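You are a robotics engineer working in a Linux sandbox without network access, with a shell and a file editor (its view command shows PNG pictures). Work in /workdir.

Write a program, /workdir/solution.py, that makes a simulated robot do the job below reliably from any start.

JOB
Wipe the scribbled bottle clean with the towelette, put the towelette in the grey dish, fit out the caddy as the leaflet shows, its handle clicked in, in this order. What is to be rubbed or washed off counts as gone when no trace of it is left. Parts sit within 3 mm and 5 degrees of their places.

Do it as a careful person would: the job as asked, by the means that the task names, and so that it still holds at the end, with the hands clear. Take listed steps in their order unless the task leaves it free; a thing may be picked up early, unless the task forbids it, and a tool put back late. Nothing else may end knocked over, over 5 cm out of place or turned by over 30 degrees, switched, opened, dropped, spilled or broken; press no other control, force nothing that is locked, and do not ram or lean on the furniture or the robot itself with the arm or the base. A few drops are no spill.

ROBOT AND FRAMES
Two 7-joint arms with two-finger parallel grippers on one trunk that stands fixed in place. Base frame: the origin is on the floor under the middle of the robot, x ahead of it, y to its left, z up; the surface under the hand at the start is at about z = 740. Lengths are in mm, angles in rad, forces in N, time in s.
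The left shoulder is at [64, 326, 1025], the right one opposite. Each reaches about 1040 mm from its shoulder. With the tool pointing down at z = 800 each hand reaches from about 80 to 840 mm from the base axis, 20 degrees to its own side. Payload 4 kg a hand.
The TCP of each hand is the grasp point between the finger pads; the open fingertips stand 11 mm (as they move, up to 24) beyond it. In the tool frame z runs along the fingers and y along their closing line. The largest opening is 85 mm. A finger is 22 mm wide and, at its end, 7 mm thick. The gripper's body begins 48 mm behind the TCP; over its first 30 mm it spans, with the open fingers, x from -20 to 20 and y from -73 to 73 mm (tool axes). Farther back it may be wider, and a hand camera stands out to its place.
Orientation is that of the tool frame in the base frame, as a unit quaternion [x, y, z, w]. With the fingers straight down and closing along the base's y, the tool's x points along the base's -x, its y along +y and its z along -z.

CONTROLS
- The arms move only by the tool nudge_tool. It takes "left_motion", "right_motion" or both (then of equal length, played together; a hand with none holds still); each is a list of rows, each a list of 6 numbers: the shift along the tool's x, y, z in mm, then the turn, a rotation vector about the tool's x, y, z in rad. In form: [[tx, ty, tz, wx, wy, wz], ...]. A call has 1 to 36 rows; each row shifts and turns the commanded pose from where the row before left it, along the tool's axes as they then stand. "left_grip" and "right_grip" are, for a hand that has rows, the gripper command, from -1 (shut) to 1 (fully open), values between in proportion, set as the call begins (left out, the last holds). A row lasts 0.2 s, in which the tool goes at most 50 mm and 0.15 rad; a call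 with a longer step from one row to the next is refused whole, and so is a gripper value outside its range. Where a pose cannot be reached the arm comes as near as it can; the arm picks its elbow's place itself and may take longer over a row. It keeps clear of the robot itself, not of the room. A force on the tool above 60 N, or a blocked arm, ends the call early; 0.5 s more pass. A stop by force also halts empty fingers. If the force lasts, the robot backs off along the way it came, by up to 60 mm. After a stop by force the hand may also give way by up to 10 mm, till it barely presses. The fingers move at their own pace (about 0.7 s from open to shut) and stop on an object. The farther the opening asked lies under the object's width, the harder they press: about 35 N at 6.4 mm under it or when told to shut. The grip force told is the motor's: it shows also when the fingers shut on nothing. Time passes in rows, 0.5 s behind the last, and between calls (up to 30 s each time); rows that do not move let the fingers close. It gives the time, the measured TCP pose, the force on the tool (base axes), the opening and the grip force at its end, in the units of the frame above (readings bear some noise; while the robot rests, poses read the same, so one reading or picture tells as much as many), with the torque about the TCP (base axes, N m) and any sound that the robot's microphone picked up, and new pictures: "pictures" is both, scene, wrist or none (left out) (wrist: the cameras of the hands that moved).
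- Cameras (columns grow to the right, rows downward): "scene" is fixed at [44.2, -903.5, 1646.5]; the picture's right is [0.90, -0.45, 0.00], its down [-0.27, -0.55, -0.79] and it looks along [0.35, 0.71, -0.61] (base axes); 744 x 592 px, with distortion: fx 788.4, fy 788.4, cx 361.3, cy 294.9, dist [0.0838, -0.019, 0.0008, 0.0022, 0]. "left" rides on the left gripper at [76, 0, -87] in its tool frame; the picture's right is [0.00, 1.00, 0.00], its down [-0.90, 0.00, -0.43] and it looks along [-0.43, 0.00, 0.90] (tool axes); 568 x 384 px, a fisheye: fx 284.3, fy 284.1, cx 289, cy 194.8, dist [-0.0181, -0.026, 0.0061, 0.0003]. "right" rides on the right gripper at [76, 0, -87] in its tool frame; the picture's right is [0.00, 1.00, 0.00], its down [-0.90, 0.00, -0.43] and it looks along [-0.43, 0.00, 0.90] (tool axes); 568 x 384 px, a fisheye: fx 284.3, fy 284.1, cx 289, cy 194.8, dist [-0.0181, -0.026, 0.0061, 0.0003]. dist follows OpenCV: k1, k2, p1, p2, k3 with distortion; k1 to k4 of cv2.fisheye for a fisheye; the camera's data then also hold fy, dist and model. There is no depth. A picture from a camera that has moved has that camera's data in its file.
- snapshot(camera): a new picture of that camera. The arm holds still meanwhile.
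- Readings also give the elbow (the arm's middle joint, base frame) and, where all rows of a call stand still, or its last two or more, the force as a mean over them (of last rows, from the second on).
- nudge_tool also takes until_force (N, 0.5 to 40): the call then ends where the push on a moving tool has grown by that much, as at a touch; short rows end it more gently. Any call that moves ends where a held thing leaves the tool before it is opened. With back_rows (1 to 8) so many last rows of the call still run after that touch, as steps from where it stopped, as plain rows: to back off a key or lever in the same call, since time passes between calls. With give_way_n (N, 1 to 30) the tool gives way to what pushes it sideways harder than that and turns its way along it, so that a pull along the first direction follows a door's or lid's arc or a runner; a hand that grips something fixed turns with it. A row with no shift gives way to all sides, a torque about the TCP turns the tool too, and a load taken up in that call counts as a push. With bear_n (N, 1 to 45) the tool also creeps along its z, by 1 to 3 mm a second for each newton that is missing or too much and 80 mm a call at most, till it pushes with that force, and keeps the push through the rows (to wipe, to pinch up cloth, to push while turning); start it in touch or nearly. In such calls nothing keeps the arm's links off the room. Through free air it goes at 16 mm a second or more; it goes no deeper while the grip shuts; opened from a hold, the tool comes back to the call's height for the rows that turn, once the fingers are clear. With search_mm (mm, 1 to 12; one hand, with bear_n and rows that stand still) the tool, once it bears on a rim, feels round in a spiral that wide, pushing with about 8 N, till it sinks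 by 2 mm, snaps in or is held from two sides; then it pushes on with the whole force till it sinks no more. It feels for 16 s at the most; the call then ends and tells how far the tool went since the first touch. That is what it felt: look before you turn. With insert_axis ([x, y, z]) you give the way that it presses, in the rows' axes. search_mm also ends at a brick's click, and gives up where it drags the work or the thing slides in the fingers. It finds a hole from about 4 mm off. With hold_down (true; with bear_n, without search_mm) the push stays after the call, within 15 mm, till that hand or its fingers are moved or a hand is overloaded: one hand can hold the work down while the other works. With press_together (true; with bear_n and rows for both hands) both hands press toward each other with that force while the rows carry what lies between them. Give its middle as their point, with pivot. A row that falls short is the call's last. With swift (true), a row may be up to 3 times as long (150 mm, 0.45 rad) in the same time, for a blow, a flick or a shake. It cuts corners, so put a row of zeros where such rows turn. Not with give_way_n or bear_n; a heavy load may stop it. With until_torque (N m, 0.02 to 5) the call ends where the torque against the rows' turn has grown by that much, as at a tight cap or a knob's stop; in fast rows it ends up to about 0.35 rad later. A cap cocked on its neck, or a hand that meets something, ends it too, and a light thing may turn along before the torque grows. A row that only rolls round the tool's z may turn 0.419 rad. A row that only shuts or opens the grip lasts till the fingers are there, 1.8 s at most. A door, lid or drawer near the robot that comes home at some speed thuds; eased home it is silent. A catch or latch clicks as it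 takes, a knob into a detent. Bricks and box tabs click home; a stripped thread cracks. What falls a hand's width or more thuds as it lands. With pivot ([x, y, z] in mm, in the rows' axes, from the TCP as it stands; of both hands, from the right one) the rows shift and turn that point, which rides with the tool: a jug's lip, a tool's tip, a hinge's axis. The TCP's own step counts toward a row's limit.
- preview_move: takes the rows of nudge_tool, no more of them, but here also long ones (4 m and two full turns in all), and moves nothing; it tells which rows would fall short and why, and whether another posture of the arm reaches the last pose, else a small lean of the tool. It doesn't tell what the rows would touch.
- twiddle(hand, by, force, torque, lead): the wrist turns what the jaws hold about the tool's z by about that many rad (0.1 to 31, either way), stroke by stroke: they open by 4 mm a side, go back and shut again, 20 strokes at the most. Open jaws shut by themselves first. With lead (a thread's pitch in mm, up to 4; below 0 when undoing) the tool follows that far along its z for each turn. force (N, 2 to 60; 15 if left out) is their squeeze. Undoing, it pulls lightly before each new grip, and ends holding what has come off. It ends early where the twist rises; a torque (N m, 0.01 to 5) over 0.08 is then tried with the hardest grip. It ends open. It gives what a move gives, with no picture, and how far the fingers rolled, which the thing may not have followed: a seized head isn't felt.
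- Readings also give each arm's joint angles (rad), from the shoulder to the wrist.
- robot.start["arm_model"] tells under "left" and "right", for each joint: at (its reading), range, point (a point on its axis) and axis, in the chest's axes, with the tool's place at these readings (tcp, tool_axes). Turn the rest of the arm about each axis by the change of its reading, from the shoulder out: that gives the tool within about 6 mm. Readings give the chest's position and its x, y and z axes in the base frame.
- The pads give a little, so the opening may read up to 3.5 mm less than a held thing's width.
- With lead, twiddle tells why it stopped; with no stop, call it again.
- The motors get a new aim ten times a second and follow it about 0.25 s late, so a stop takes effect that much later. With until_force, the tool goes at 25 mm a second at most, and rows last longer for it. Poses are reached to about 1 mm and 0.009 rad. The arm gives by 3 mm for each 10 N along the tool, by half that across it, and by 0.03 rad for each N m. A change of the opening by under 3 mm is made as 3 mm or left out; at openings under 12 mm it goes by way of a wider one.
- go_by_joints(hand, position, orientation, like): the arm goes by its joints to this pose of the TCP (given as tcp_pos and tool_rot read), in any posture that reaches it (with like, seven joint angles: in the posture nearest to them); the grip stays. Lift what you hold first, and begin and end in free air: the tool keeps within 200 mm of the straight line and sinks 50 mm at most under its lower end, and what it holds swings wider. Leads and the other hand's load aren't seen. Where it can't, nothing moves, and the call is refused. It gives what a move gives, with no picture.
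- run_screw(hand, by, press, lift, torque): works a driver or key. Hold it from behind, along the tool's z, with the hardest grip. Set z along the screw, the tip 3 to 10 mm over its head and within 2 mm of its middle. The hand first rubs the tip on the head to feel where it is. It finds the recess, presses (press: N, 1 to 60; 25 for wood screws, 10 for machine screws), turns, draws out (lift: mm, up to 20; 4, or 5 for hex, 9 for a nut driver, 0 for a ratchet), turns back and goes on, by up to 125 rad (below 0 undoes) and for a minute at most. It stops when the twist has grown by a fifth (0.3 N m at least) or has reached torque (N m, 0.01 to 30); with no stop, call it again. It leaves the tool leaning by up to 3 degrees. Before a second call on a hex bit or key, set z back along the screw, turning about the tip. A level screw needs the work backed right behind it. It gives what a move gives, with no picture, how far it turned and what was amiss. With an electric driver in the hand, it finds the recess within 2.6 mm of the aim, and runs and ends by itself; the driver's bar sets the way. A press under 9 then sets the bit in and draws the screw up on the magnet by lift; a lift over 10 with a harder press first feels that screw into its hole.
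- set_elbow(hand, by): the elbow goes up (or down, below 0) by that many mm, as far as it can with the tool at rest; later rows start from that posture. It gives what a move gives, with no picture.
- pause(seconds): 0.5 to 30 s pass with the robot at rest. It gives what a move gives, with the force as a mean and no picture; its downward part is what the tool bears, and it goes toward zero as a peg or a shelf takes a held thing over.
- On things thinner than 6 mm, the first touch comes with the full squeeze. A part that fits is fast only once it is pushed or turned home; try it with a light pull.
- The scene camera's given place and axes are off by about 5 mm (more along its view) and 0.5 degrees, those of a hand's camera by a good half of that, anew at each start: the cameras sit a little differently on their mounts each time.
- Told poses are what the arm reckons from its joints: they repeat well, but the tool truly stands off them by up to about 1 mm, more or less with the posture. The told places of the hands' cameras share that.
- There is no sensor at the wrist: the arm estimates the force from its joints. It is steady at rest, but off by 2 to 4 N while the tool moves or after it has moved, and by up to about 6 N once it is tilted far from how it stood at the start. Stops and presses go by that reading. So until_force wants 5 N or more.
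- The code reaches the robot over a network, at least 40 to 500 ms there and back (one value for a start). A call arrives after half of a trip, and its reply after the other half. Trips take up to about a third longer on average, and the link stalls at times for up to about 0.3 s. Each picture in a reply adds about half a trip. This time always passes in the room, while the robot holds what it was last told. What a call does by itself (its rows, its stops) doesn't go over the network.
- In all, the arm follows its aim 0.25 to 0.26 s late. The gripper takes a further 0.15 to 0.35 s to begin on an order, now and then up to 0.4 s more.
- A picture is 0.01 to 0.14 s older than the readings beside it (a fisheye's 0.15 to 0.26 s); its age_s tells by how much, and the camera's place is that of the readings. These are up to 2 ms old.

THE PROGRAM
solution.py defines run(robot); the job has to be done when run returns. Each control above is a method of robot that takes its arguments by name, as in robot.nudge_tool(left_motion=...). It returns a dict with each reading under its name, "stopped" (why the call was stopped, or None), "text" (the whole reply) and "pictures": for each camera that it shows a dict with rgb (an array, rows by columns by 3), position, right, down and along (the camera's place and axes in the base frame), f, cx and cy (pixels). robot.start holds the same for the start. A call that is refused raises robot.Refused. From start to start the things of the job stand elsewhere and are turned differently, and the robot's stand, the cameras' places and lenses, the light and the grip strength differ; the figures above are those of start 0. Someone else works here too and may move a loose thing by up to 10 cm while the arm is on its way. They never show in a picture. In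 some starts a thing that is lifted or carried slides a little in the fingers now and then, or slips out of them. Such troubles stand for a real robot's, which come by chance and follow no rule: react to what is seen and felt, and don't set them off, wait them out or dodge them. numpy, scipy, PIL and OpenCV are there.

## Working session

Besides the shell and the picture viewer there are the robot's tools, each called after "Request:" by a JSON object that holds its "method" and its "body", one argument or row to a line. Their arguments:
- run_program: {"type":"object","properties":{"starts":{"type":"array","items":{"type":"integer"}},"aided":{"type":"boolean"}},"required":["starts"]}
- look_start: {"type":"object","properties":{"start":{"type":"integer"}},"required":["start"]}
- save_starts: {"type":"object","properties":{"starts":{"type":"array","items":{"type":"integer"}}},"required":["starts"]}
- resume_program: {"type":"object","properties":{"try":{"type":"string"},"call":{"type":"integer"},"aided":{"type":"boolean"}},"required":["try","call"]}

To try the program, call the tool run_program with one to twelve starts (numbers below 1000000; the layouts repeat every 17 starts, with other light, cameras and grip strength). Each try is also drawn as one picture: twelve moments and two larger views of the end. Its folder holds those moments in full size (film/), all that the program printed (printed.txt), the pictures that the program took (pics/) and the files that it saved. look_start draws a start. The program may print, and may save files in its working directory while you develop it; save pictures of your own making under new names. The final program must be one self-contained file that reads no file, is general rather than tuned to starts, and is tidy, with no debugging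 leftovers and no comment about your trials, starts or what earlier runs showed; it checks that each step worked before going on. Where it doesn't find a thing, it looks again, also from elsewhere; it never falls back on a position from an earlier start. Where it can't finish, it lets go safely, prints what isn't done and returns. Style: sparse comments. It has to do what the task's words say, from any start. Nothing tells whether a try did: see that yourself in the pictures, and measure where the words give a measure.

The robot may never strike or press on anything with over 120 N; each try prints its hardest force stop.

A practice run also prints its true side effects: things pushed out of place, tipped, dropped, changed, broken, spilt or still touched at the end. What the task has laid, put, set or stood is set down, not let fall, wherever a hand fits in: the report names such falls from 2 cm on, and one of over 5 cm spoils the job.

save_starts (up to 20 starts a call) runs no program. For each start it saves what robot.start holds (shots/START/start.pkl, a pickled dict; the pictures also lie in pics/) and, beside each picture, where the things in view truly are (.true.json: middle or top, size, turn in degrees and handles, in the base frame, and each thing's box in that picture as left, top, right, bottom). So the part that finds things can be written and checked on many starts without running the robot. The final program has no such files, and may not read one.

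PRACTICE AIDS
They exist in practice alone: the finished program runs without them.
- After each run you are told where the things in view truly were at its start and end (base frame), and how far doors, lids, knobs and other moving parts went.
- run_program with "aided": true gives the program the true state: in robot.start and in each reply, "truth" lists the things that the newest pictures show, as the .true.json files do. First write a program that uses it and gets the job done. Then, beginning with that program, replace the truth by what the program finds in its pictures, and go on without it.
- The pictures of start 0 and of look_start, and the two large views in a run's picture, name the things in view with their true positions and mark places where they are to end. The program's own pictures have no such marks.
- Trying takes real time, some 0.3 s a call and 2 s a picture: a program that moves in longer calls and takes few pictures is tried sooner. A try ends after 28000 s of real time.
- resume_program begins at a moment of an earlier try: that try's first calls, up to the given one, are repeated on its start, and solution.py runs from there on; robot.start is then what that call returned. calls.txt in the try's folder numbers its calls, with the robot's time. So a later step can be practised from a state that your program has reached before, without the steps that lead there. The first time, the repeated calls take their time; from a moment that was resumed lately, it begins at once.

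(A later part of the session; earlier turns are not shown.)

```bash
cd /workdir/dev; cat src/50_plan.py src/55_handling.py
```

```text
# ---------------------------------------------------------------- planning

NUDGE_LIFT, TABLE_LIFT, SLOT_LIFT, LOOSE_LIFT, CADDY_LIFT = 3.0, 14.0, 30.0, 50.0, 82.0
SLIDE = 30.0
RELAY_COST = 3.0


def run_in(tool, length, count=6):
    return np.array([tool @ shift(0, 0, -d) for d in np.linspace(0, length, count)])


class Berth:
    """A pose of a thing, and what it costs each hand (rows) to hold it there by each grasp (columns).

    The costs go by reach at first; the room round a grasp is looked at only when that grasp is about to win.
    """

    def __init__(self, cell, thing, grasps, pose, lift, extra=0.0):
        self.cell, self.thing, self.grasps, self.pose, self.lift = cell, thing, grasps, pose, lift
        self.tools = pose @ np.array([grasp.pose for grasp in grasps])
        backs = self.tools.copy()
        backs[:, :3, 3] -= self.tools[:, :3, 2] * [[grasp.run_in] for grasp in grasps]
        slack = np.array([np.min([hand.slack(T) for T in (self.tools, backs, raised(self.tools, lift))], 0)
                          for hand in cell.hands])
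        lean = np.arccos(np.clip(-self.tools[:, 2, 2], -1, 1))
        own = np.array([grasp.cost for grasp in grasps])
        self.cost = np.where(slack > 0.02, 5 * np.maximum(0.25 - slack, 0) + 0.2 * lean + own / 2, np.inf) + extra
        self.cost[[hand.load not in (None, thing) for hand in cell.hands]] = np.inf
        self.checked = np.zeros(self.cost.shape, bool)

    def room(self, hand, grasp):
        tool = self.pose @ grasp.pose
        rise = np.array([raised(tool, dz) for dz in np.linspace(0, self.lift, 4)])
        return min(hand.room(poses, opening, ignore=(self.thing,), apart=None).min()
                   for poses, opening in ((run_in(tool, grasp.run_in), grasp.opening), (rise, grasp.width)))

    def check(self, i, j):
        """Adds the cost of tight room; tells whether it was known already."""
        if self.checked[i, j]:
            return True
        room = self.room(self.cell.hands[i], self.grasps[j])
        self.cost[i, j] += 0.2 * max(7 - room, 0) if room > 0.4 else np.inf
        self.checked[i, j] = True
        return False

    def best(self, i, count):
        """The cheapest grasps of one hand."""
        while True:
            order = [j for j in np.argsort(self.cost[i])[:count] if np.isfinite(self.cost[i, j])]
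            if all([self.check(i, j) for j in order]):
                return order


def link(source, targets, thorough=True):
    """The cheapest carry from a berth to one of the targets: (cost, hand's index, grasp's index, target)."""
    while True:
        totals = source.cost + np.array([target.cost for target in targets])
        k, i, j = np.unravel_index(totals.argmin(), totals.shape)
        if not thorough or not np.isfinite(totals[k, i, j]) or source.check(i, j) and targets[k].check(i, j):
            return totals[k, i, j], i, j, targets[k]


def cheapest(options, price):
    """The option of least price, and that price. price(option, thorough) is a lower bound unless it is thorough."""
    bounds = [price(option, False) for option in options]
    best = np.inf, None
    for tried, k in enumerate(np.argsort(bounds)):
        if bounds[k] >= best[0] or tried > 12 and best[1] is not None:
            break
        best = min(best, (price(options[k], True), options[k]), key=lambda pair: pair[0])
    return best


class Planner(Cell):
    """Chooses hands, grasps and places to put things down between two grasps."""

    def lift_of(self, thing):
        if thing in self.waiting:
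            return SLOT_LIFT
        if self.over_caddy(thing):
            return NUDGE_LIFT if self.nearly_placed(thing) else CADDY_LIFT
        return LOOSE_LIFT if thing.play is LOOSE else TABLE_LIFT

    def nearest_place(self, thing):
        local = inverse(self.caddy.pose) @ thing.pose
        return min(self.places[thing], key=lambda place: gap(place, local)[1])

    def misfit(self, thing):
        """How far a thing is from its place, in mm and rad."""
        local, place = inverse(self.caddy.pose) @ thing.pose, self.nearest_place(thing)
        angle = tilt_of(local) if thing.round else gap(place, local)[1]
        return np.linalg.norm(carry(local, thing.middle) - carry(place, thing.middle)), angle

    def nearly_placed(self, thing):
        """Whether a toiletry stands in its own compartment."""
        return thing in self.bottles and tilt_of(thing.pose) < 0.1 and self.misfit(thing)[0] < 18

    def over_caddy(self, thing):
        return self.within_caddy(carry(thing.pose, thing.balls[:, :3])).any()

    def source(self, thing):
        """The berth that a thing is in; for a thing in hand, the grasp as measured is its last column."""
        hand = self.holder(thing)
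        if hand is None:
            failures = np.array([grasp.failures for grasp in thing.grasps])
            return Berth(self, thing, thing.grasps, thing.pose, self.lift_of(thing), 1.2 * failures)
        held = copy.copy(hand.hold)
        held.pose = hand.grasp
        source = Berth(self, thing, [*thing.grasps, held], thing.pose, 0.0, np.inf)
        source.cost[self.hands.index(hand), -1] = 0.0
        source.checked[:] = True
        return source

    def targets(self, source, goals, lift, role):
        extra = np.array([1.2 * grasp.failures if grasp.role == role else np.inf for grasp in source.grasps])
        return [Berth(self, source.thing, source.grasps, pose, lift, extra + cost) for pose, cost in goals]

    def free_spots(self, thing, count=14):
        """Open places on the table, each with a cost, the best first."""
        spots = np.stack(np.meshgrid(np.arange(300, 760, 20), np.arange(-420, 421, 20), TABLE + 3), -1).reshape(-1, 3)
        room = np.minimum(self.distance(spots, np.zeros(len(spots)), (thing,), 0.0), self.inside_table(spots) - 30)
        cost = np.maximum(120 - room, 0) / 50 + np.linalg.norm(spots[:, :2] - (440, 0), axis=1) / 500
        cost[room < 45] = np.inf
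        chosen = []
        while len(chosen) < count and np.isfinite(cost.min()):
            chosen.append((spots[cost.argmin(), :2], cost.min()))
            cost[np.linalg.norm(spots[:, :2] - chosen[-1][0], axis=1) < 75] = np.inf
        return chosen

    def relays(self, source, rests):
        """Berths on the open table."""
        thing, berths = source.thing, []
        for spot, cost in self.free_spots(thing):
            cost += np.linalg.norm(spot - thing.centre[:2]) / 700 + 0.3 * self.random.random()
            for pose in np.concatenate([self.resting([spot], rest, thing.middle, 8) for rest in rests]):
                points = carry(pose, thing.balls[:, :3])
                free = self.distance(points, thing.balls[:, 3], (thing,), 0.0).min()
                if free > 15 and self.inside_table(points).min() > 30:
                    berths.append(Berth(self, thing, source.grasps, pose, TABLE_LIFT, cost / 2))
        return berths

    def plan(self, thing, goals, lift, role):
        """The next move toward one of the goals, each a pose and a cost.

        A move is (kind, hand, grasp, pose of the thing, the other hand's grasp).
        """
        source = self.source(thing)
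        goals = self.targets(source, goals, lift, role)
        upright_rest = thing in self.bottles

        def move(kind, carried):
            _, i, j, berth = carried
            return kind, self.hands[i], source.grasps[j], berth.pose, None

        direct = link(source, goals)
        if direct[0] < RELAY_COST:
            return move('goal', direct)
        if upright_rest:
            cost, relay = cheapest(self.relays(source, thing.rests[:1]), lambda berth, thorough:
                                   link(source, [berth], thorough)[0] + link(berth, goals, thorough)[0])
            if cost + 1 < direct[0]:
                return move('rest', link(source, [relay]))
        if np.isfinite(direct[0]) and (upright_rest or direct[0] < 2 * RELAY_COST):
            return move('goal', direct)
        handed = None if upright_rest else self.hand_over(source, goals)
        if handed:
            return handed
        if np.isfinite(direct[0]):
            return move('goal', direct)
        for rests in (thing.rests[:1], thing.rests[1:]):
            aside = self.aside(source, rests)
            if aside:
                return move('rest', aside)
        handed = self.hand_over(source, self.relays(source, thing.rests)[::5]) if self.holder(thing) else None
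        if handed:
            return handed
        raise NoWay(f'there is no way to move the {thing.name}')

    def aside(self, source, rests):
        """A carry to an open place where the thing is easy to take again."""
        def price(berth, thorough):
            choices = np.minimum(np.isfinite(berth.cost).mean(1), 0.4).sum()
            return link(source, [berth], thorough)[0] + 6 * (0.8 - choices)

        berth = cheapest(self.relays(source, rests), price)[1] if rests else None
        return berth and link(source, [berth])

    def hand_over(self, source, goals):
        """A move that passes the thing from one hand to the other, in the air."""
        options = []
        for i in (0, 1):
            takes = {k: goal.cost[1 - i, k] for goal in goals for k in goal.best(1 - i, 8)}
            options += [(source.cost[i, j] + cost, i, j, k) for j in source.best(i, 14) for k, cost in takes.items()]
        tries = 0
        for _, i, j, k in sorted(options):
            given, taken = source.grasps[j], source.grasps[k]
            if tries < 25 and self.fingers_apart(given, taken) > 3:
                tries += 1
                pose = self.meeting(source.thing, self.hands[i], given, taken)
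                if pose is not None:
                    return 'pass', self.hands[i], given, pose, taken
        return None

    @staticmethod
    def fingers_apart(given, taken):
        """The least gap between two grippers while one comes in and the other goes."""
        def balls(grasp, opening, length):
            shape = hand_balls(opening)
            poses = run_in(grasp.pose, length, 4 if length else 1)
            return carry(poses, shape[:, :3]).reshape(-1, 3), np.tile(shape[:, 3], len(poses))

        return min(ball_gaps(balls(a, a.width, 0), balls(b, b.opening, b.run_in)).min()
                   for a, b in ((given, taken), (taken, given)))

    def meeting(self, thing, giver, given, taken, count=4000):
        """A low pose in the air at which both hands reach the thing, or None."""
        taker, draw = giver.other, self.random
        between_tools = unit(given.pose[:3, 2] + taken.pose[:3, 2])
        level = Rotation.align_vectors([-UP], [between_tools])[0]
        turns = (Rotation.from_rotvec(draw.normal(size=(count, 3)) * (0.3, 0.3, 0))
                 * Rotation.from_rotvec(draw.uniform(-math.pi, math.pi, (count, 1)) * UP) * level)
        points = draw.uniform((350, -200, TABLE + 60), (620, 200, TABLE + 280), (count, 3))
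        poses = stacked(turns, points - turns.apply(thing.middle))
        slack = np.min([hand.slack(poses @ grasp.pose @ shift(0, 0, -back))
                        for hand, grasp in ((giver, given), (taker, taken)) for back in (0, grasp.run_in)], 0)
        cost = 6 * np.maximum(0.3 - slack, 0) + (points[:, 2] - TABLE) / 150 + np.abs(points[:, 0] - 480) / 300
        for pose in [poses[k] for k in np.argsort(cost) if slack[k] > 0.06][:80]:
            ways = [(hand, run_in(pose @ grasp.pose, grasp.run_in, 3), grasp.opening)
                    for hand, grasp in ((giver, given), (taker, taken))]
            if giver.room(ways[0][1][:1], given.width, thing, given.pose, apart=None)[0] < 25:
                continue
            if min(hand.room(*way, ignore=(thing,), apart=None).min() for hand, *way in ways) < 18:
                continue
            first, second = (hand.swept(*way) for hand, *way in ways)
            arm = first[1] > 35
            if ball_gaps((first[0][arm], first[1][arm]), second).min() > 25:
                return pose
        return None


# ---------------------------------------------------------------- taking and putting

class Handler(Planner):
    """Takes things and sets them down, and gets the hands out of trouble."""

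    def observe(self, hand):
        view = self.look(hand)
        for thing in self.things:
            if thing.doubted:
                raise Trouble(f'the {thing.name} is not where it was')
        return view

    def take(self, hand, thing, grasp):
        """Closes the fingers on a thing, which may be in the other hand, and lifts it if it is not."""
        giver, lift = self.holder(thing), self.lift_of(thing)
        back = shift(0, 0, -grasp.run_in)
        grasp.failures += 0.5
        for _ in range(3):
            hand.travel(thing.pose @ grasp.pose @ back, grasp.opening)
            self.observe(hand)
            if giver:
                self.check_grasp(giver)
            else:
                self.track(thing, 4)
            tool = thing.pose @ grasp.pose
            if gap(tool @ back, hand.aim)[0] < 5:
                break
        grasp.failures += 0.5
        way = run_in(tool, grasp.run_in)
        room = hand.room(way, grasp.opening, ignore=(thing,), apart=0.0 if giver else None).min()
        if room < -0.8 or hand.slack(way).min() < 0:
            raise Trouble(f'the fingers do not get round the {thing.name}')
        if giver is None:
            hand.claim(way, grasp.opening, (thing,))
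        hand.move(tool @ back)
        hand.settle(tool @ back, 1.0, 0.01, 2)
        blocked = hand.line(tool, speed=0.4, until_force=8) and gap(hand.at, tool)[0] > 5
        if not blocked:
            self.close_on(hand, grasp)
        if blocked or abs(hand.opening - grasp.width + 1) > min(5.5, 0.4 * grasp.width):
            hand.grip(grasp.opening)
            hand.line(hand.aim @ back, speed=0.5)
            if giver is None:
                self.doubt(thing, self.count)
            raise Trouble(f'the {thing.name} was not met as expected')
        grasp.failures -= 1
        hand.load, hand.hold, hand.grasp, hand.pinch = thing, grasp, grasp.pose, hand.opening
        hand.wary = thing is self.tube
        for group in (self.waiting, self.fitted):
            if thing in group:
                group.remove(thing)
        if giver:
            self.release(giver)
        thing.moved(hand.at @ inverse(hand.grasp), self.count, IN_HAND)
        if giver is None:
            hand.move(raised(hand.aim, lift), speed=0.4)
            thing.pose = hand.at @ inverse(hand.grasp)
        hand.insist()

    @staticmethod
    def close_on(hand, grasp):
        """Fingers that reach for something flat slide along the table as they close."""
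        tips = hand_balls(grasp.width)
        low = (carry(hand.aim, tips[:, :3])[:, 2] - tips[:, 3]).min() - TABLE
        if low < 2.5 and hand.aim[2, 2] < -0.8:
            hand.send([hand.aim] * 5, bear_n=5)
            hand.send([hand.aim] * 7, 0.0, bear_n=5)
        else:
            hand.grip(0.0)
        if hand.reading('finger_force') < 15:
            hand.send([hand.aim] * 3)

    @staticmethod
    def release(hand):
        hand.load, hand.busy = None, False
        hand.grip(hand.hold.opening)
        if hand.opening < hand.hold.opening - 4:
            hand.send([hand.aim] * 3)
        hand.move(hand.aim @ shift(0, 0, -hand.hold.run_in), speed=0.6)

    def hover(self, hand, place, height, base=None):
        """Brings the load over a place, which may be given in the frame of a base, and returns that place."""
        thing = hand.load
        hand.hold.failures += 1
        pose = place if base is None else base.pose @ place
        for _ in range(3):
            hand.travel(raised(pose, height) @ hand.grasp)
            hand.insist()
            self.observe(hand)
            if base:
                self.track(base, 1)
                pose = base.pose @ place
            self.check_grasp(hand, hand.wary)
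            hand.wary = False
            distance, angle = gap(raised(pose, height), thing.pose)
            if distance < 5 and angle < 0.05:
                break
        tools = np.array([raised(pose, dz) @ hand.grasp for dz in (0, height / 2, height)])
        if hand.slack(tools).min() < 0 or hand.room(tools, hand.opening, apart=None).min() < -1:
            raise Trouble(f'the {thing.name} sits badly in the fingers')
        hand.hold.failures -= 1
        hand.claim(tools, hand.hold.opening, (thing,))
        hand.move(tools[-1], speed=0.5)
        return pose

    @staticmethod
    def lower(hand, pose, past, force=6):
        """Lowers the load till it touches, at most so far past a pose. Returns how high over it it then is."""
        hand.line(raised(pose, -past) @ hand.grasp, speed=0.3, until_force=force)
        hand.insist()
        return (hand.at @ inverse(hand.grasp))[2, 3] - pose[2, 3]

    def set_down(self, hand, pose):
        thing = hand.load
        self.hover(hand, pose, TABLE_LIFT + SLIDE)
        if self.lower(hand, pose, 15) > 12:
            hand.wary = True
            hand.move(raised(hand.aim, 20), speed=0.5)
            raise Trouble(f'something is in the way of the {thing.name}')
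        thing.moved(pose, self.count, STANDING)
        self.release(hand)
        self.observe(hand)
        self.track(thing)

    def pass_on(self, giver, pose, taken):
        thing = giver.load
        giver.travel(pose @ giver.grasp)
        giver.insist()
        giver.busy = True
        self.observe(giver)
        self.check_grasp(giver)
        if gap(thing.pose, pose)[1] > 0.1 and giver.slack((pose @ giver.grasp)[None])[0] > 0:
            giver.travel(pose @ giver.grasp)
            self.observe(giver)
        self.take(giver.other, thing, taken)

    def advance(self, thing, move):
        """Makes a planned move. Returns the hand if it now holds the thing fit for the goal."""
        kind, hand, grasp, pose, taken = move
        if hand.load is None:
            self.take(hand, thing, grasp)
        if kind == 'rest':
            self.set_down(hand, pose)
        elif kind == 'pass':
            self.pass_on(hand, pose, taken)
        return hand if kind == 'goal' else None

    def forget_load(self, hand):
        """The load has left the fingers and lies somewhere under them."""
        if hand.load is self.bundle:
            thing, self.towelette.pose = self.towelette, shift(*hand.at[:2, 3], TABLE)
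        else:
            thing, hand.load.pose = hand.load, hand.at @ inverse(hand.grasp)
        hand.load = None
        self.doubt(thing, self.count)

    def withdraw(self, hand):
        """Gets a hand out from between things."""
        doubted = [thing for thing in self.things if thing.doubted]
        low = hand.at[2, 3] < TABLE + 200
        if not low or hand.room(hand.at[None], hand.opening, hand.load, hand.grasp, doubted)[0] > 12 and hand.load:
            return
        ways = [raised(hand.aim, 45)] if hand.load else [hand.aim @ shift(0, 0, -70), raised(hand.aim, 60)]
        for goal in ways:
            if hand.slack(goal[None])[0] > 0 and hand.room(goal[None], hand.opening, ignore=doubted, apart=0.0)[0] > 0:
                hand.line(goal, speed=0.5)
                return

    def recover(self):
        for hand in self.hands:
            hand.busy = False
            if hand.load is not None and not hand.holding():
                self.forget_load(hand)
        for hand in self.hands:
            self.withdraw(hand)
            hand.mind_elbow()
            if hand.load is not None and hand.astray:
                self.unload(hand)

    def unload(self, hand):
        """Lowers whatever is in the fingers onto an open place till it touches, and lets go."""
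        thing = hand.load
        drop = (carry(hand.aim @ inverse(hand.grasp), thing.balls[:, :3])[:, 2] - thing.balls[:, 3]).min() - TABLE
        middle = carry(hand.aim @ inverse(hand.grasp), thing.middle)
        for spot, _ in self.free_spots(thing):
            goal = shift(*spot - middle[:2], 60 - drop) @ hand.aim
            if hand.slack(np.array([goal, raised(goal, -70)])).min() > 0:
                try:
                    hand.travel(goal)
                except NoWay:
                    continue
                break
        hand.line(raised(hand.aim, TABLE + 12 - hand.aim[2, 3]), speed=0.4, until_force=6)
        self.forget_load(hand)
        hand.astray = False
        self.release(hand)
```

```bash
cd /workdir/dev; cat src/70_fitting.py src/80_main.py; cat hook.py nowipe.py build.sh
```

```text
# ---------------------------------------------------------------- fitting out the caddy

HANDLE_LIFT = LUG_TOP - HANDLE_SEAT + 9


class Fitter(Wiper):
    """Fits out the caddy in the leaflet's order: dividers, back row, front row, handle."""

    def __init__(self, robot):
        super().__init__(robot)
        self.order = [*self.dividers, *self.bottles, self.handle]
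        self.tries = dict.fromkeys(self.order, 0)
        self.clicked = False

    def lay_out(self):
        """The places in the caddy's frame, with the front row toward the robot."""
        front = np.eye(4) if self.caddy.pose[:2, 1] @ self.caddy.pose[:2, 3] > 0 else FLIP
        places = [shift(0, 0, CADDY_FLOOR), *(upright(x, 0, CADDY_FLOOR, math.pi / 2) for x in (38, -38)),
                  *(shift(x, y, CADDY_FLOOR) for y in (35.2, -35.2) for x in (-76.3, 0, 76.3)),
                  shift(0, 0, HANDLE_SEAT)]
        for thing, place in zip(self.order, places):
            turns = 1 if thing is self.oil else 16 if thing.round else 2
            self.places[thing] = [front @ place @ turn(0, 0, 2 * math.pi * k / turns) for k in range(turns)]

    def sits_well(self, thing, share=1.0):
        """The limits widen toward those of the job with every try."""
        distance, angle = self.misfit(thing)
        share *= 1 + 0.07 * max(self.tries[thing] - 1, 0)
        return distance < 2.0 * share and angle < 0.055 * share

    def read_label(self, thing):
        """Turns the model of the hair oil so that its label is where the pictures show it."""
        angles = np.radians(np.arange(0, 360, 2))
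        normals = np.c_[np.sin(angles), -np.cos(angles), 0 * angles]
        band = 19 * normals + np.arange(42, 70, 2)[:, None, None] * UP
        label = np.where(np.abs(wrap(angles[:, None] - angles)) < math.radians(55), 1, -1)

        def turned(views):
            votes = np.zeros(len(angles))
            for sight in self.sights(thing, views):
                square = sight.skin(thing.pose, band, normals)[1]
                chances = View.match[sight.view.code(*sight.view.project(carry(thing.pose, band))[:2])]
                votes += (np.maximum(square - 0.15, 0) * (chances[..., CREAM] - chances[..., GREEN])).sum(0)
            angle = wrap(angles[ndimage.gaussian_filter1d(label @ votes, 1.5, mode='wrap').argmax()])
            thing.pose = thing.pose @ turn(0, 0, angle)
            return abs(angle)

        turned(self.views_of(thing))
        views = []
        for _ in range(3):
            points = carry(thing.pose, [(0, -21, 45), (-17, -13, 55), (17, -13, 55), (0, -21, 70)])
            views.append(self.peek(points, 190, (0.5, 0.75, 1.0), yaw_of(thing.pose) - math.pi / 2))
            self.track(thing)
            if turned(views) < 0.6:
                break
        thing.front_known = True

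    def next_thing(self):
        """What is in a hand or astray in the caddy comes first."""
        open_ = [thing for thing in self.order if thing not in self.fitted]
        urgent = [thing for thing in open_ if self.holder(thing)]
        urgent += [thing for thing in open_[::-1] if thing not in self.waiting and self.over_caddy(thing)]
        return (urgent + open_ + [None])[0]

    def fit_out(self):
        """One move toward the finished caddy; tells whether it is finished."""
        thing = self.next_thing()
        if thing is None:
            return self.clicked or self.press_handle()
        held = self.holder(thing)
        if self.tries[thing] > 11:
            raise GiveUp(f'the {thing.name} does not get into its place')
        close = self.nearly_placed(thing) or self.over_caddy(thing) and self.sits_well(thing, 3)
        if close and not held and (thing.front_known or thing is not self.oil) and self.inspect(thing):
            return False
        if thing is self.oil and not thing.front_known:
            if held or tilt_of(thing.pose) > 0.1 or self.over_caddy(thing):
                self.stand_up(thing)
            else:
                self.read_label(thing)
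        elif thing is self.handle and not held and not self.review():
            pass
        else:
            places = [self.nearest_place(thing)] if self.nearly_placed(thing) else self.places[thing]
            goals = [(self.caddy.pose @ place, 0.0) for place in places]
            move = self.plan(thing, goals, self.hovering(thing), SEAT)
            place = inverse(self.caddy.pose) @ move[3]
            hand = self.advance(thing, move)
            if hand:
                (self.seat_handle if thing is self.handle else self.seat)(hand, place)
        return False

    def hovering(self, thing):
        """How high over its place a thing is brought."""
        if thing is self.handle:
            return HANDLE_LIFT + 6
        if self.nearly_placed(thing):
            return NUDGE_LIFT
        return CADDY_LIFT + (SLIDE if thing in self.bottles else SLIDE / 3)

    def inspect(self, thing):
        """Measures a thing in the caddy from two new sides, and counts it as fitted if it sits well."""
        views = []
        for _ in range(2):
            top = carry(thing.pose, thing.middle * (1, 1, 1.8))
            views.append(self.peek(top, 210, (1.2, 0.95), unlike=views, ignore=(thing,)))
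        self.track(self.caddy, 2)
        self.track(thing, 2)
        if self.sits_well(thing):
            self.fitted.append(thing)
        return thing in self.fitted

    def review(self):
        """Measures all the toiletries once more; tells whether they sit well."""
        views = []
        for _ in range(2):
            views.append(self.peek(carry(self.caddy.pose, (0, 0, 100)), 230, (1.25, 1.1), unlike=views,
                                   ignore=(self.caddy, *self.fitted)))
        self.track(self.caddy, 2)
        for thing in self.bottles:
            self.track(thing, 2)
            if not self.sits_well(thing, 1.15):
                self.fitted.remove(thing)
        return all(thing in self.fitted for thing in self.bottles)

    def seat(self, hand, place):
        """Lowers a divider into its channels or a toiletry into its compartment."""
        thing, height = hand.load, self.hovering(hand.load)
        self.tries[thing] += 1
        if height == NUDGE_LIFT:
            pose = self.caddy.pose @ place
        else:
            pose, height = self.hover(hand, place, height, self.caddy), 73.0 if thing in self.dividers else 7.0
        if not hand.line(raised(pose, height) @ hand.grasp, speed=0.3, until_force=7):
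            hand.settle(raised(pose, height) @ hand.grasp, 0.6, 0.005, 3)
        hand.insist()
        high = self.lower(hand, pose, 5 if thing in self.dividers else 18, 6)
        if thing in self.dividers and 1.2 < high < 55:
            hand.send([hand.aim] * (5 if high < 4 else 12), bear_n=12 if high < 4 else 18)
            high = (hand.at @ inverse(hand.grasp))[2, 3] - pose[2, 3]
        if high > (14 if thing in self.dividers else 24):
            hand.hold.failures += 0.5
            hand.wary = True
            hand.move(raised(pose, CADDY_LIFT) @ hand.grasp, speed=0.4)
            raise Trouble(f'the {thing.name} did not go in')
        thing.moved(pose, self.count, IN_CADDY if thing in self.dividers else IN_COMPARTMENT)
        self.release(hand)
        if thing in self.dividers and high < 1.8:
            self.fitted.append(thing)
        self.observe(hand)
        self.track(self.caddy, 1)
        if thing in self.bottles:
            self.track(thing, 1)

    def seat_handle(self, hand, place):
        """The other hand's camera guides the pins into the lugs."""
        handle, caddy = self.handle, self.caddy
        self.tries[handle] += 1
        pose = self.hover(hand, place, self.hovering(handle), caddy)
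        hand.settle(raised(pose, HANDLE_LIFT) @ hand.grasp)
        hand.busy, views = True, [self.observe(hand)]
        for x in (124.5, -124.5):
            points = carry(caddy.pose, [(x, 0, LUG_TOP + dz) for dz in (2, 15, 30)])
            views.append(self.peek(points, 170, (0.55, 0.8, 1.05), unlike=views[1:], ignore=(handle,)))
        self.track(caddy, 3)
        self.check_grasp(hand)
        hand.busy, pose = False, caddy.pose @ place
        hand.line(raised(pose, HANDLE_LIFT - 4) @ hand.grasp, speed=0.3)
        hand.settle(raised(pose, HANDLE_LIFT - 4) @ hand.grasp, 0.45, 0.004, 6)
        high = self.lower(hand, pose, 4, 8)
        if 12 < high < 22:
            hand.send([hand.aim] * 3, bear_n=10, search_mm=4, insert_axis=(-hand.aim[2, :3]).tolist())
            hand.aim = hand.at
            high = (hand.at @ inverse(hand.grasp))[2, 3] - pose[2, 3]
        if high > 9:
            hand.hold.failures += 0.3
            hand.move(raised(pose, HANDLE_LIFT + 6) @ hand.grasp, speed=0.4)
            raise Trouble('the handle did not go in')
        self.sounds = []
        for force in (20, 30):
            if not self.heard_click():
                hand.send([hand.aim] * 7, bear_n=force, insert_axis=(-hand.aim[2, :3]).tolist())
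        self.clicked = self.heard_click()
        handle.moved(pose, self.count, IN_CADDY)
        self.fitted.append(handle)
        self.release(hand)

    def heard_click(self):
        return any(word in sound for sound in self.sounds for word in ('snap', 'click'))

    def press_handle(self):
        """Presses on the bar with shut fingertips until the handle clicks."""
        handle = self.handle
        self.fitted.remove(handle)
        if not self.inspect(handle):
            return False
        self.sounds = []
        for x in (0, 75, -75):
            top = carry(handle.pose, (x, 0, 138.5))
            options = [(hand, hanging(top, yaw_of(handle.pose) + yaw, lean * handle.pose[:3, 0])
                        @ shift(0, 0, -tip_reach(0)))
                       for lean in (0, 0.15, -0.15) for hand in self.hands for yaw in (math.pi / 2, -math.pi / 2)]
            hand, tool = max(options, key=lambda option: min(option[0].slack(raised(option[1], 30)[None])[0], 0.15))
            hand.travel(raised(tool, 30), 0.0)
            hand.line(raised(tool, -6), speed=0.3, until_force=6)
            for force in (35, 45):
                if not self.heard_click():
                    hand.send([hand.aim] * 8, bear_n=force, insert_axis=(-hand.aim[2, :3]).tolist())
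            hand.move(raised(tool, 45), speed=0.5)
            if self.heard_click():
                self.clicked = True
                return True
        raise GiveUp('the handle was not heard to click in')


# ---------------------------------------------------------------- the job

class Job(Fitter):
    def persist(self, step, moves):
        """Repeats a step until it tells that it is done, and puts right what goes wrong on the way."""
        troubles = 0
        for _ in range(moves):
            try:
                if troubles:
                    self.recover()
                self.clear_doubts()
                if step():
                    return
                troubles = 0
            except Trouble as trouble:
                print(f'Trying again: {trouble}')
                troubles += 1
                if troubles > 9:
                    break
        raise GiveUp('it did not work after many tries')

    def look_round(self):
        self.survey()
        self.lay_out()
        return True

    def put_bottle_down(self):
        """Stands the wiped bottle up where it can be taken for the caddy later."""
        thing = self.scribbled
        if self.holder(thing):
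            self.stand_up(thing)
        return not self.holder(thing)

    def let_go(self):
        """Puts down whatever is held, and takes the hands away."""
        self.recover()
        for hand in self.hands:
            if hand.load is self.bundle:
                self.lay_towelette_aside()
            elif hand.load is not None:
                self.unload(hand)
        for hand in self.hands:
            if not hand.parked:
                hand.park()
        return True

    def work(self):
        steps = [('finding the things', self.look_round, 3),
                 ('wiping the bottle', self.wipe, 40),
                 ('putting the bottle down', self.put_bottle_down, 8),
                 ('putting the towelette in the dish', self.put_towelette_away, 14),
                 ('fitting out the caddy', self.fit_out, 90)]
        for thing in self.order:
            thing.grasps = grasps_of(thing)
        try:
            while steps:
                self.persist(*steps[0][1:])
                steps.pop(0)
        except GiveUp as reason:
            print(f'Not done: {"; ".join(step[0] for step in steps)} ({reason}).')
        else:
            print('The job is done.')
        for _ in range(3):
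            try:
                return self.let_go()
            except Trouble as trouble:
                print(f'The hands are not clear yet: {trouble}')


def run(robot):
    Job(robot).work()

# ---- development logging
import pickle as _pickle, time as _time, traceback as _tb
_LIMIT = globals().get('_LIMIT', [750])
class _Logged:
    def __init__(s, robot):
        s._r = robot; s.Refused = robot.Refused; s.start = robot.start; s.log = []; s.note = ''; s.snaps = []; s.shots = {}
        s._add('start', {}, robot.start)
    def _add(s, name, kw, r):
        d = {k: v for k, v in r.items() if k not in ('pictures',)}
        d['pictures'] = {c: {k: v for k, v in p.items() if k != 'rgb'} for c, p in r.get('pictures', {}).items()}
        s.log.append((name, kw, d, s.note))
    def __getattr__(s, name):
        f = getattr(s._r, name)
        def g(**kw):
            if len(s.log) > _LIMIT[0]: raise SystemError('dev call limit')
            r = f(**kw); s._add(name, kw, r)
            if len(s.log) % 100 == 0: s.save()
            return r
        return g
    def save(s):
        _pickle.dump(s.log, open('log.pkl', 'wb')); _pickle.dump((s.snaps, s.shots), open('snaps.pkl', 'wb'))
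_run = run
def run(robot):
    r = _Logged(robot)
    np.set_printoptions(suppress=True, precision=2, linewidth=200)
    import sys, io
    out = sys.stdout; sys.stdout = open('out.txt', 'w', buffering=1); t0 = _time.time()
    try:
        _run(r)
    except Exception:
        _tb.print_exc(file=sys.stdout)
    finally:
        r.save(); sys.stdout.close(); sys.stdout = out
        print('real', round(_time.time() - t0), 'cpu', round(_time.process_time()), ''.join(open('out.txt').readlines()[-2:])[-300:])
Job.wipe = Job.put_towelette_away = lambda job: True
_LIMIT = [560]
#!/bin/sh
# build.sh final | dev [patch files]
cd /workdir/dev
if [ "$1" = final ]; then cat src/*.py > ../solution.py; else shift; cat src/*.py devlog.py "$@" hook.py > ../solution.py; fi
python3 -m py_compile ../solution.py && rm -rf ../__pycache__ && wc -l ../solution.py
```

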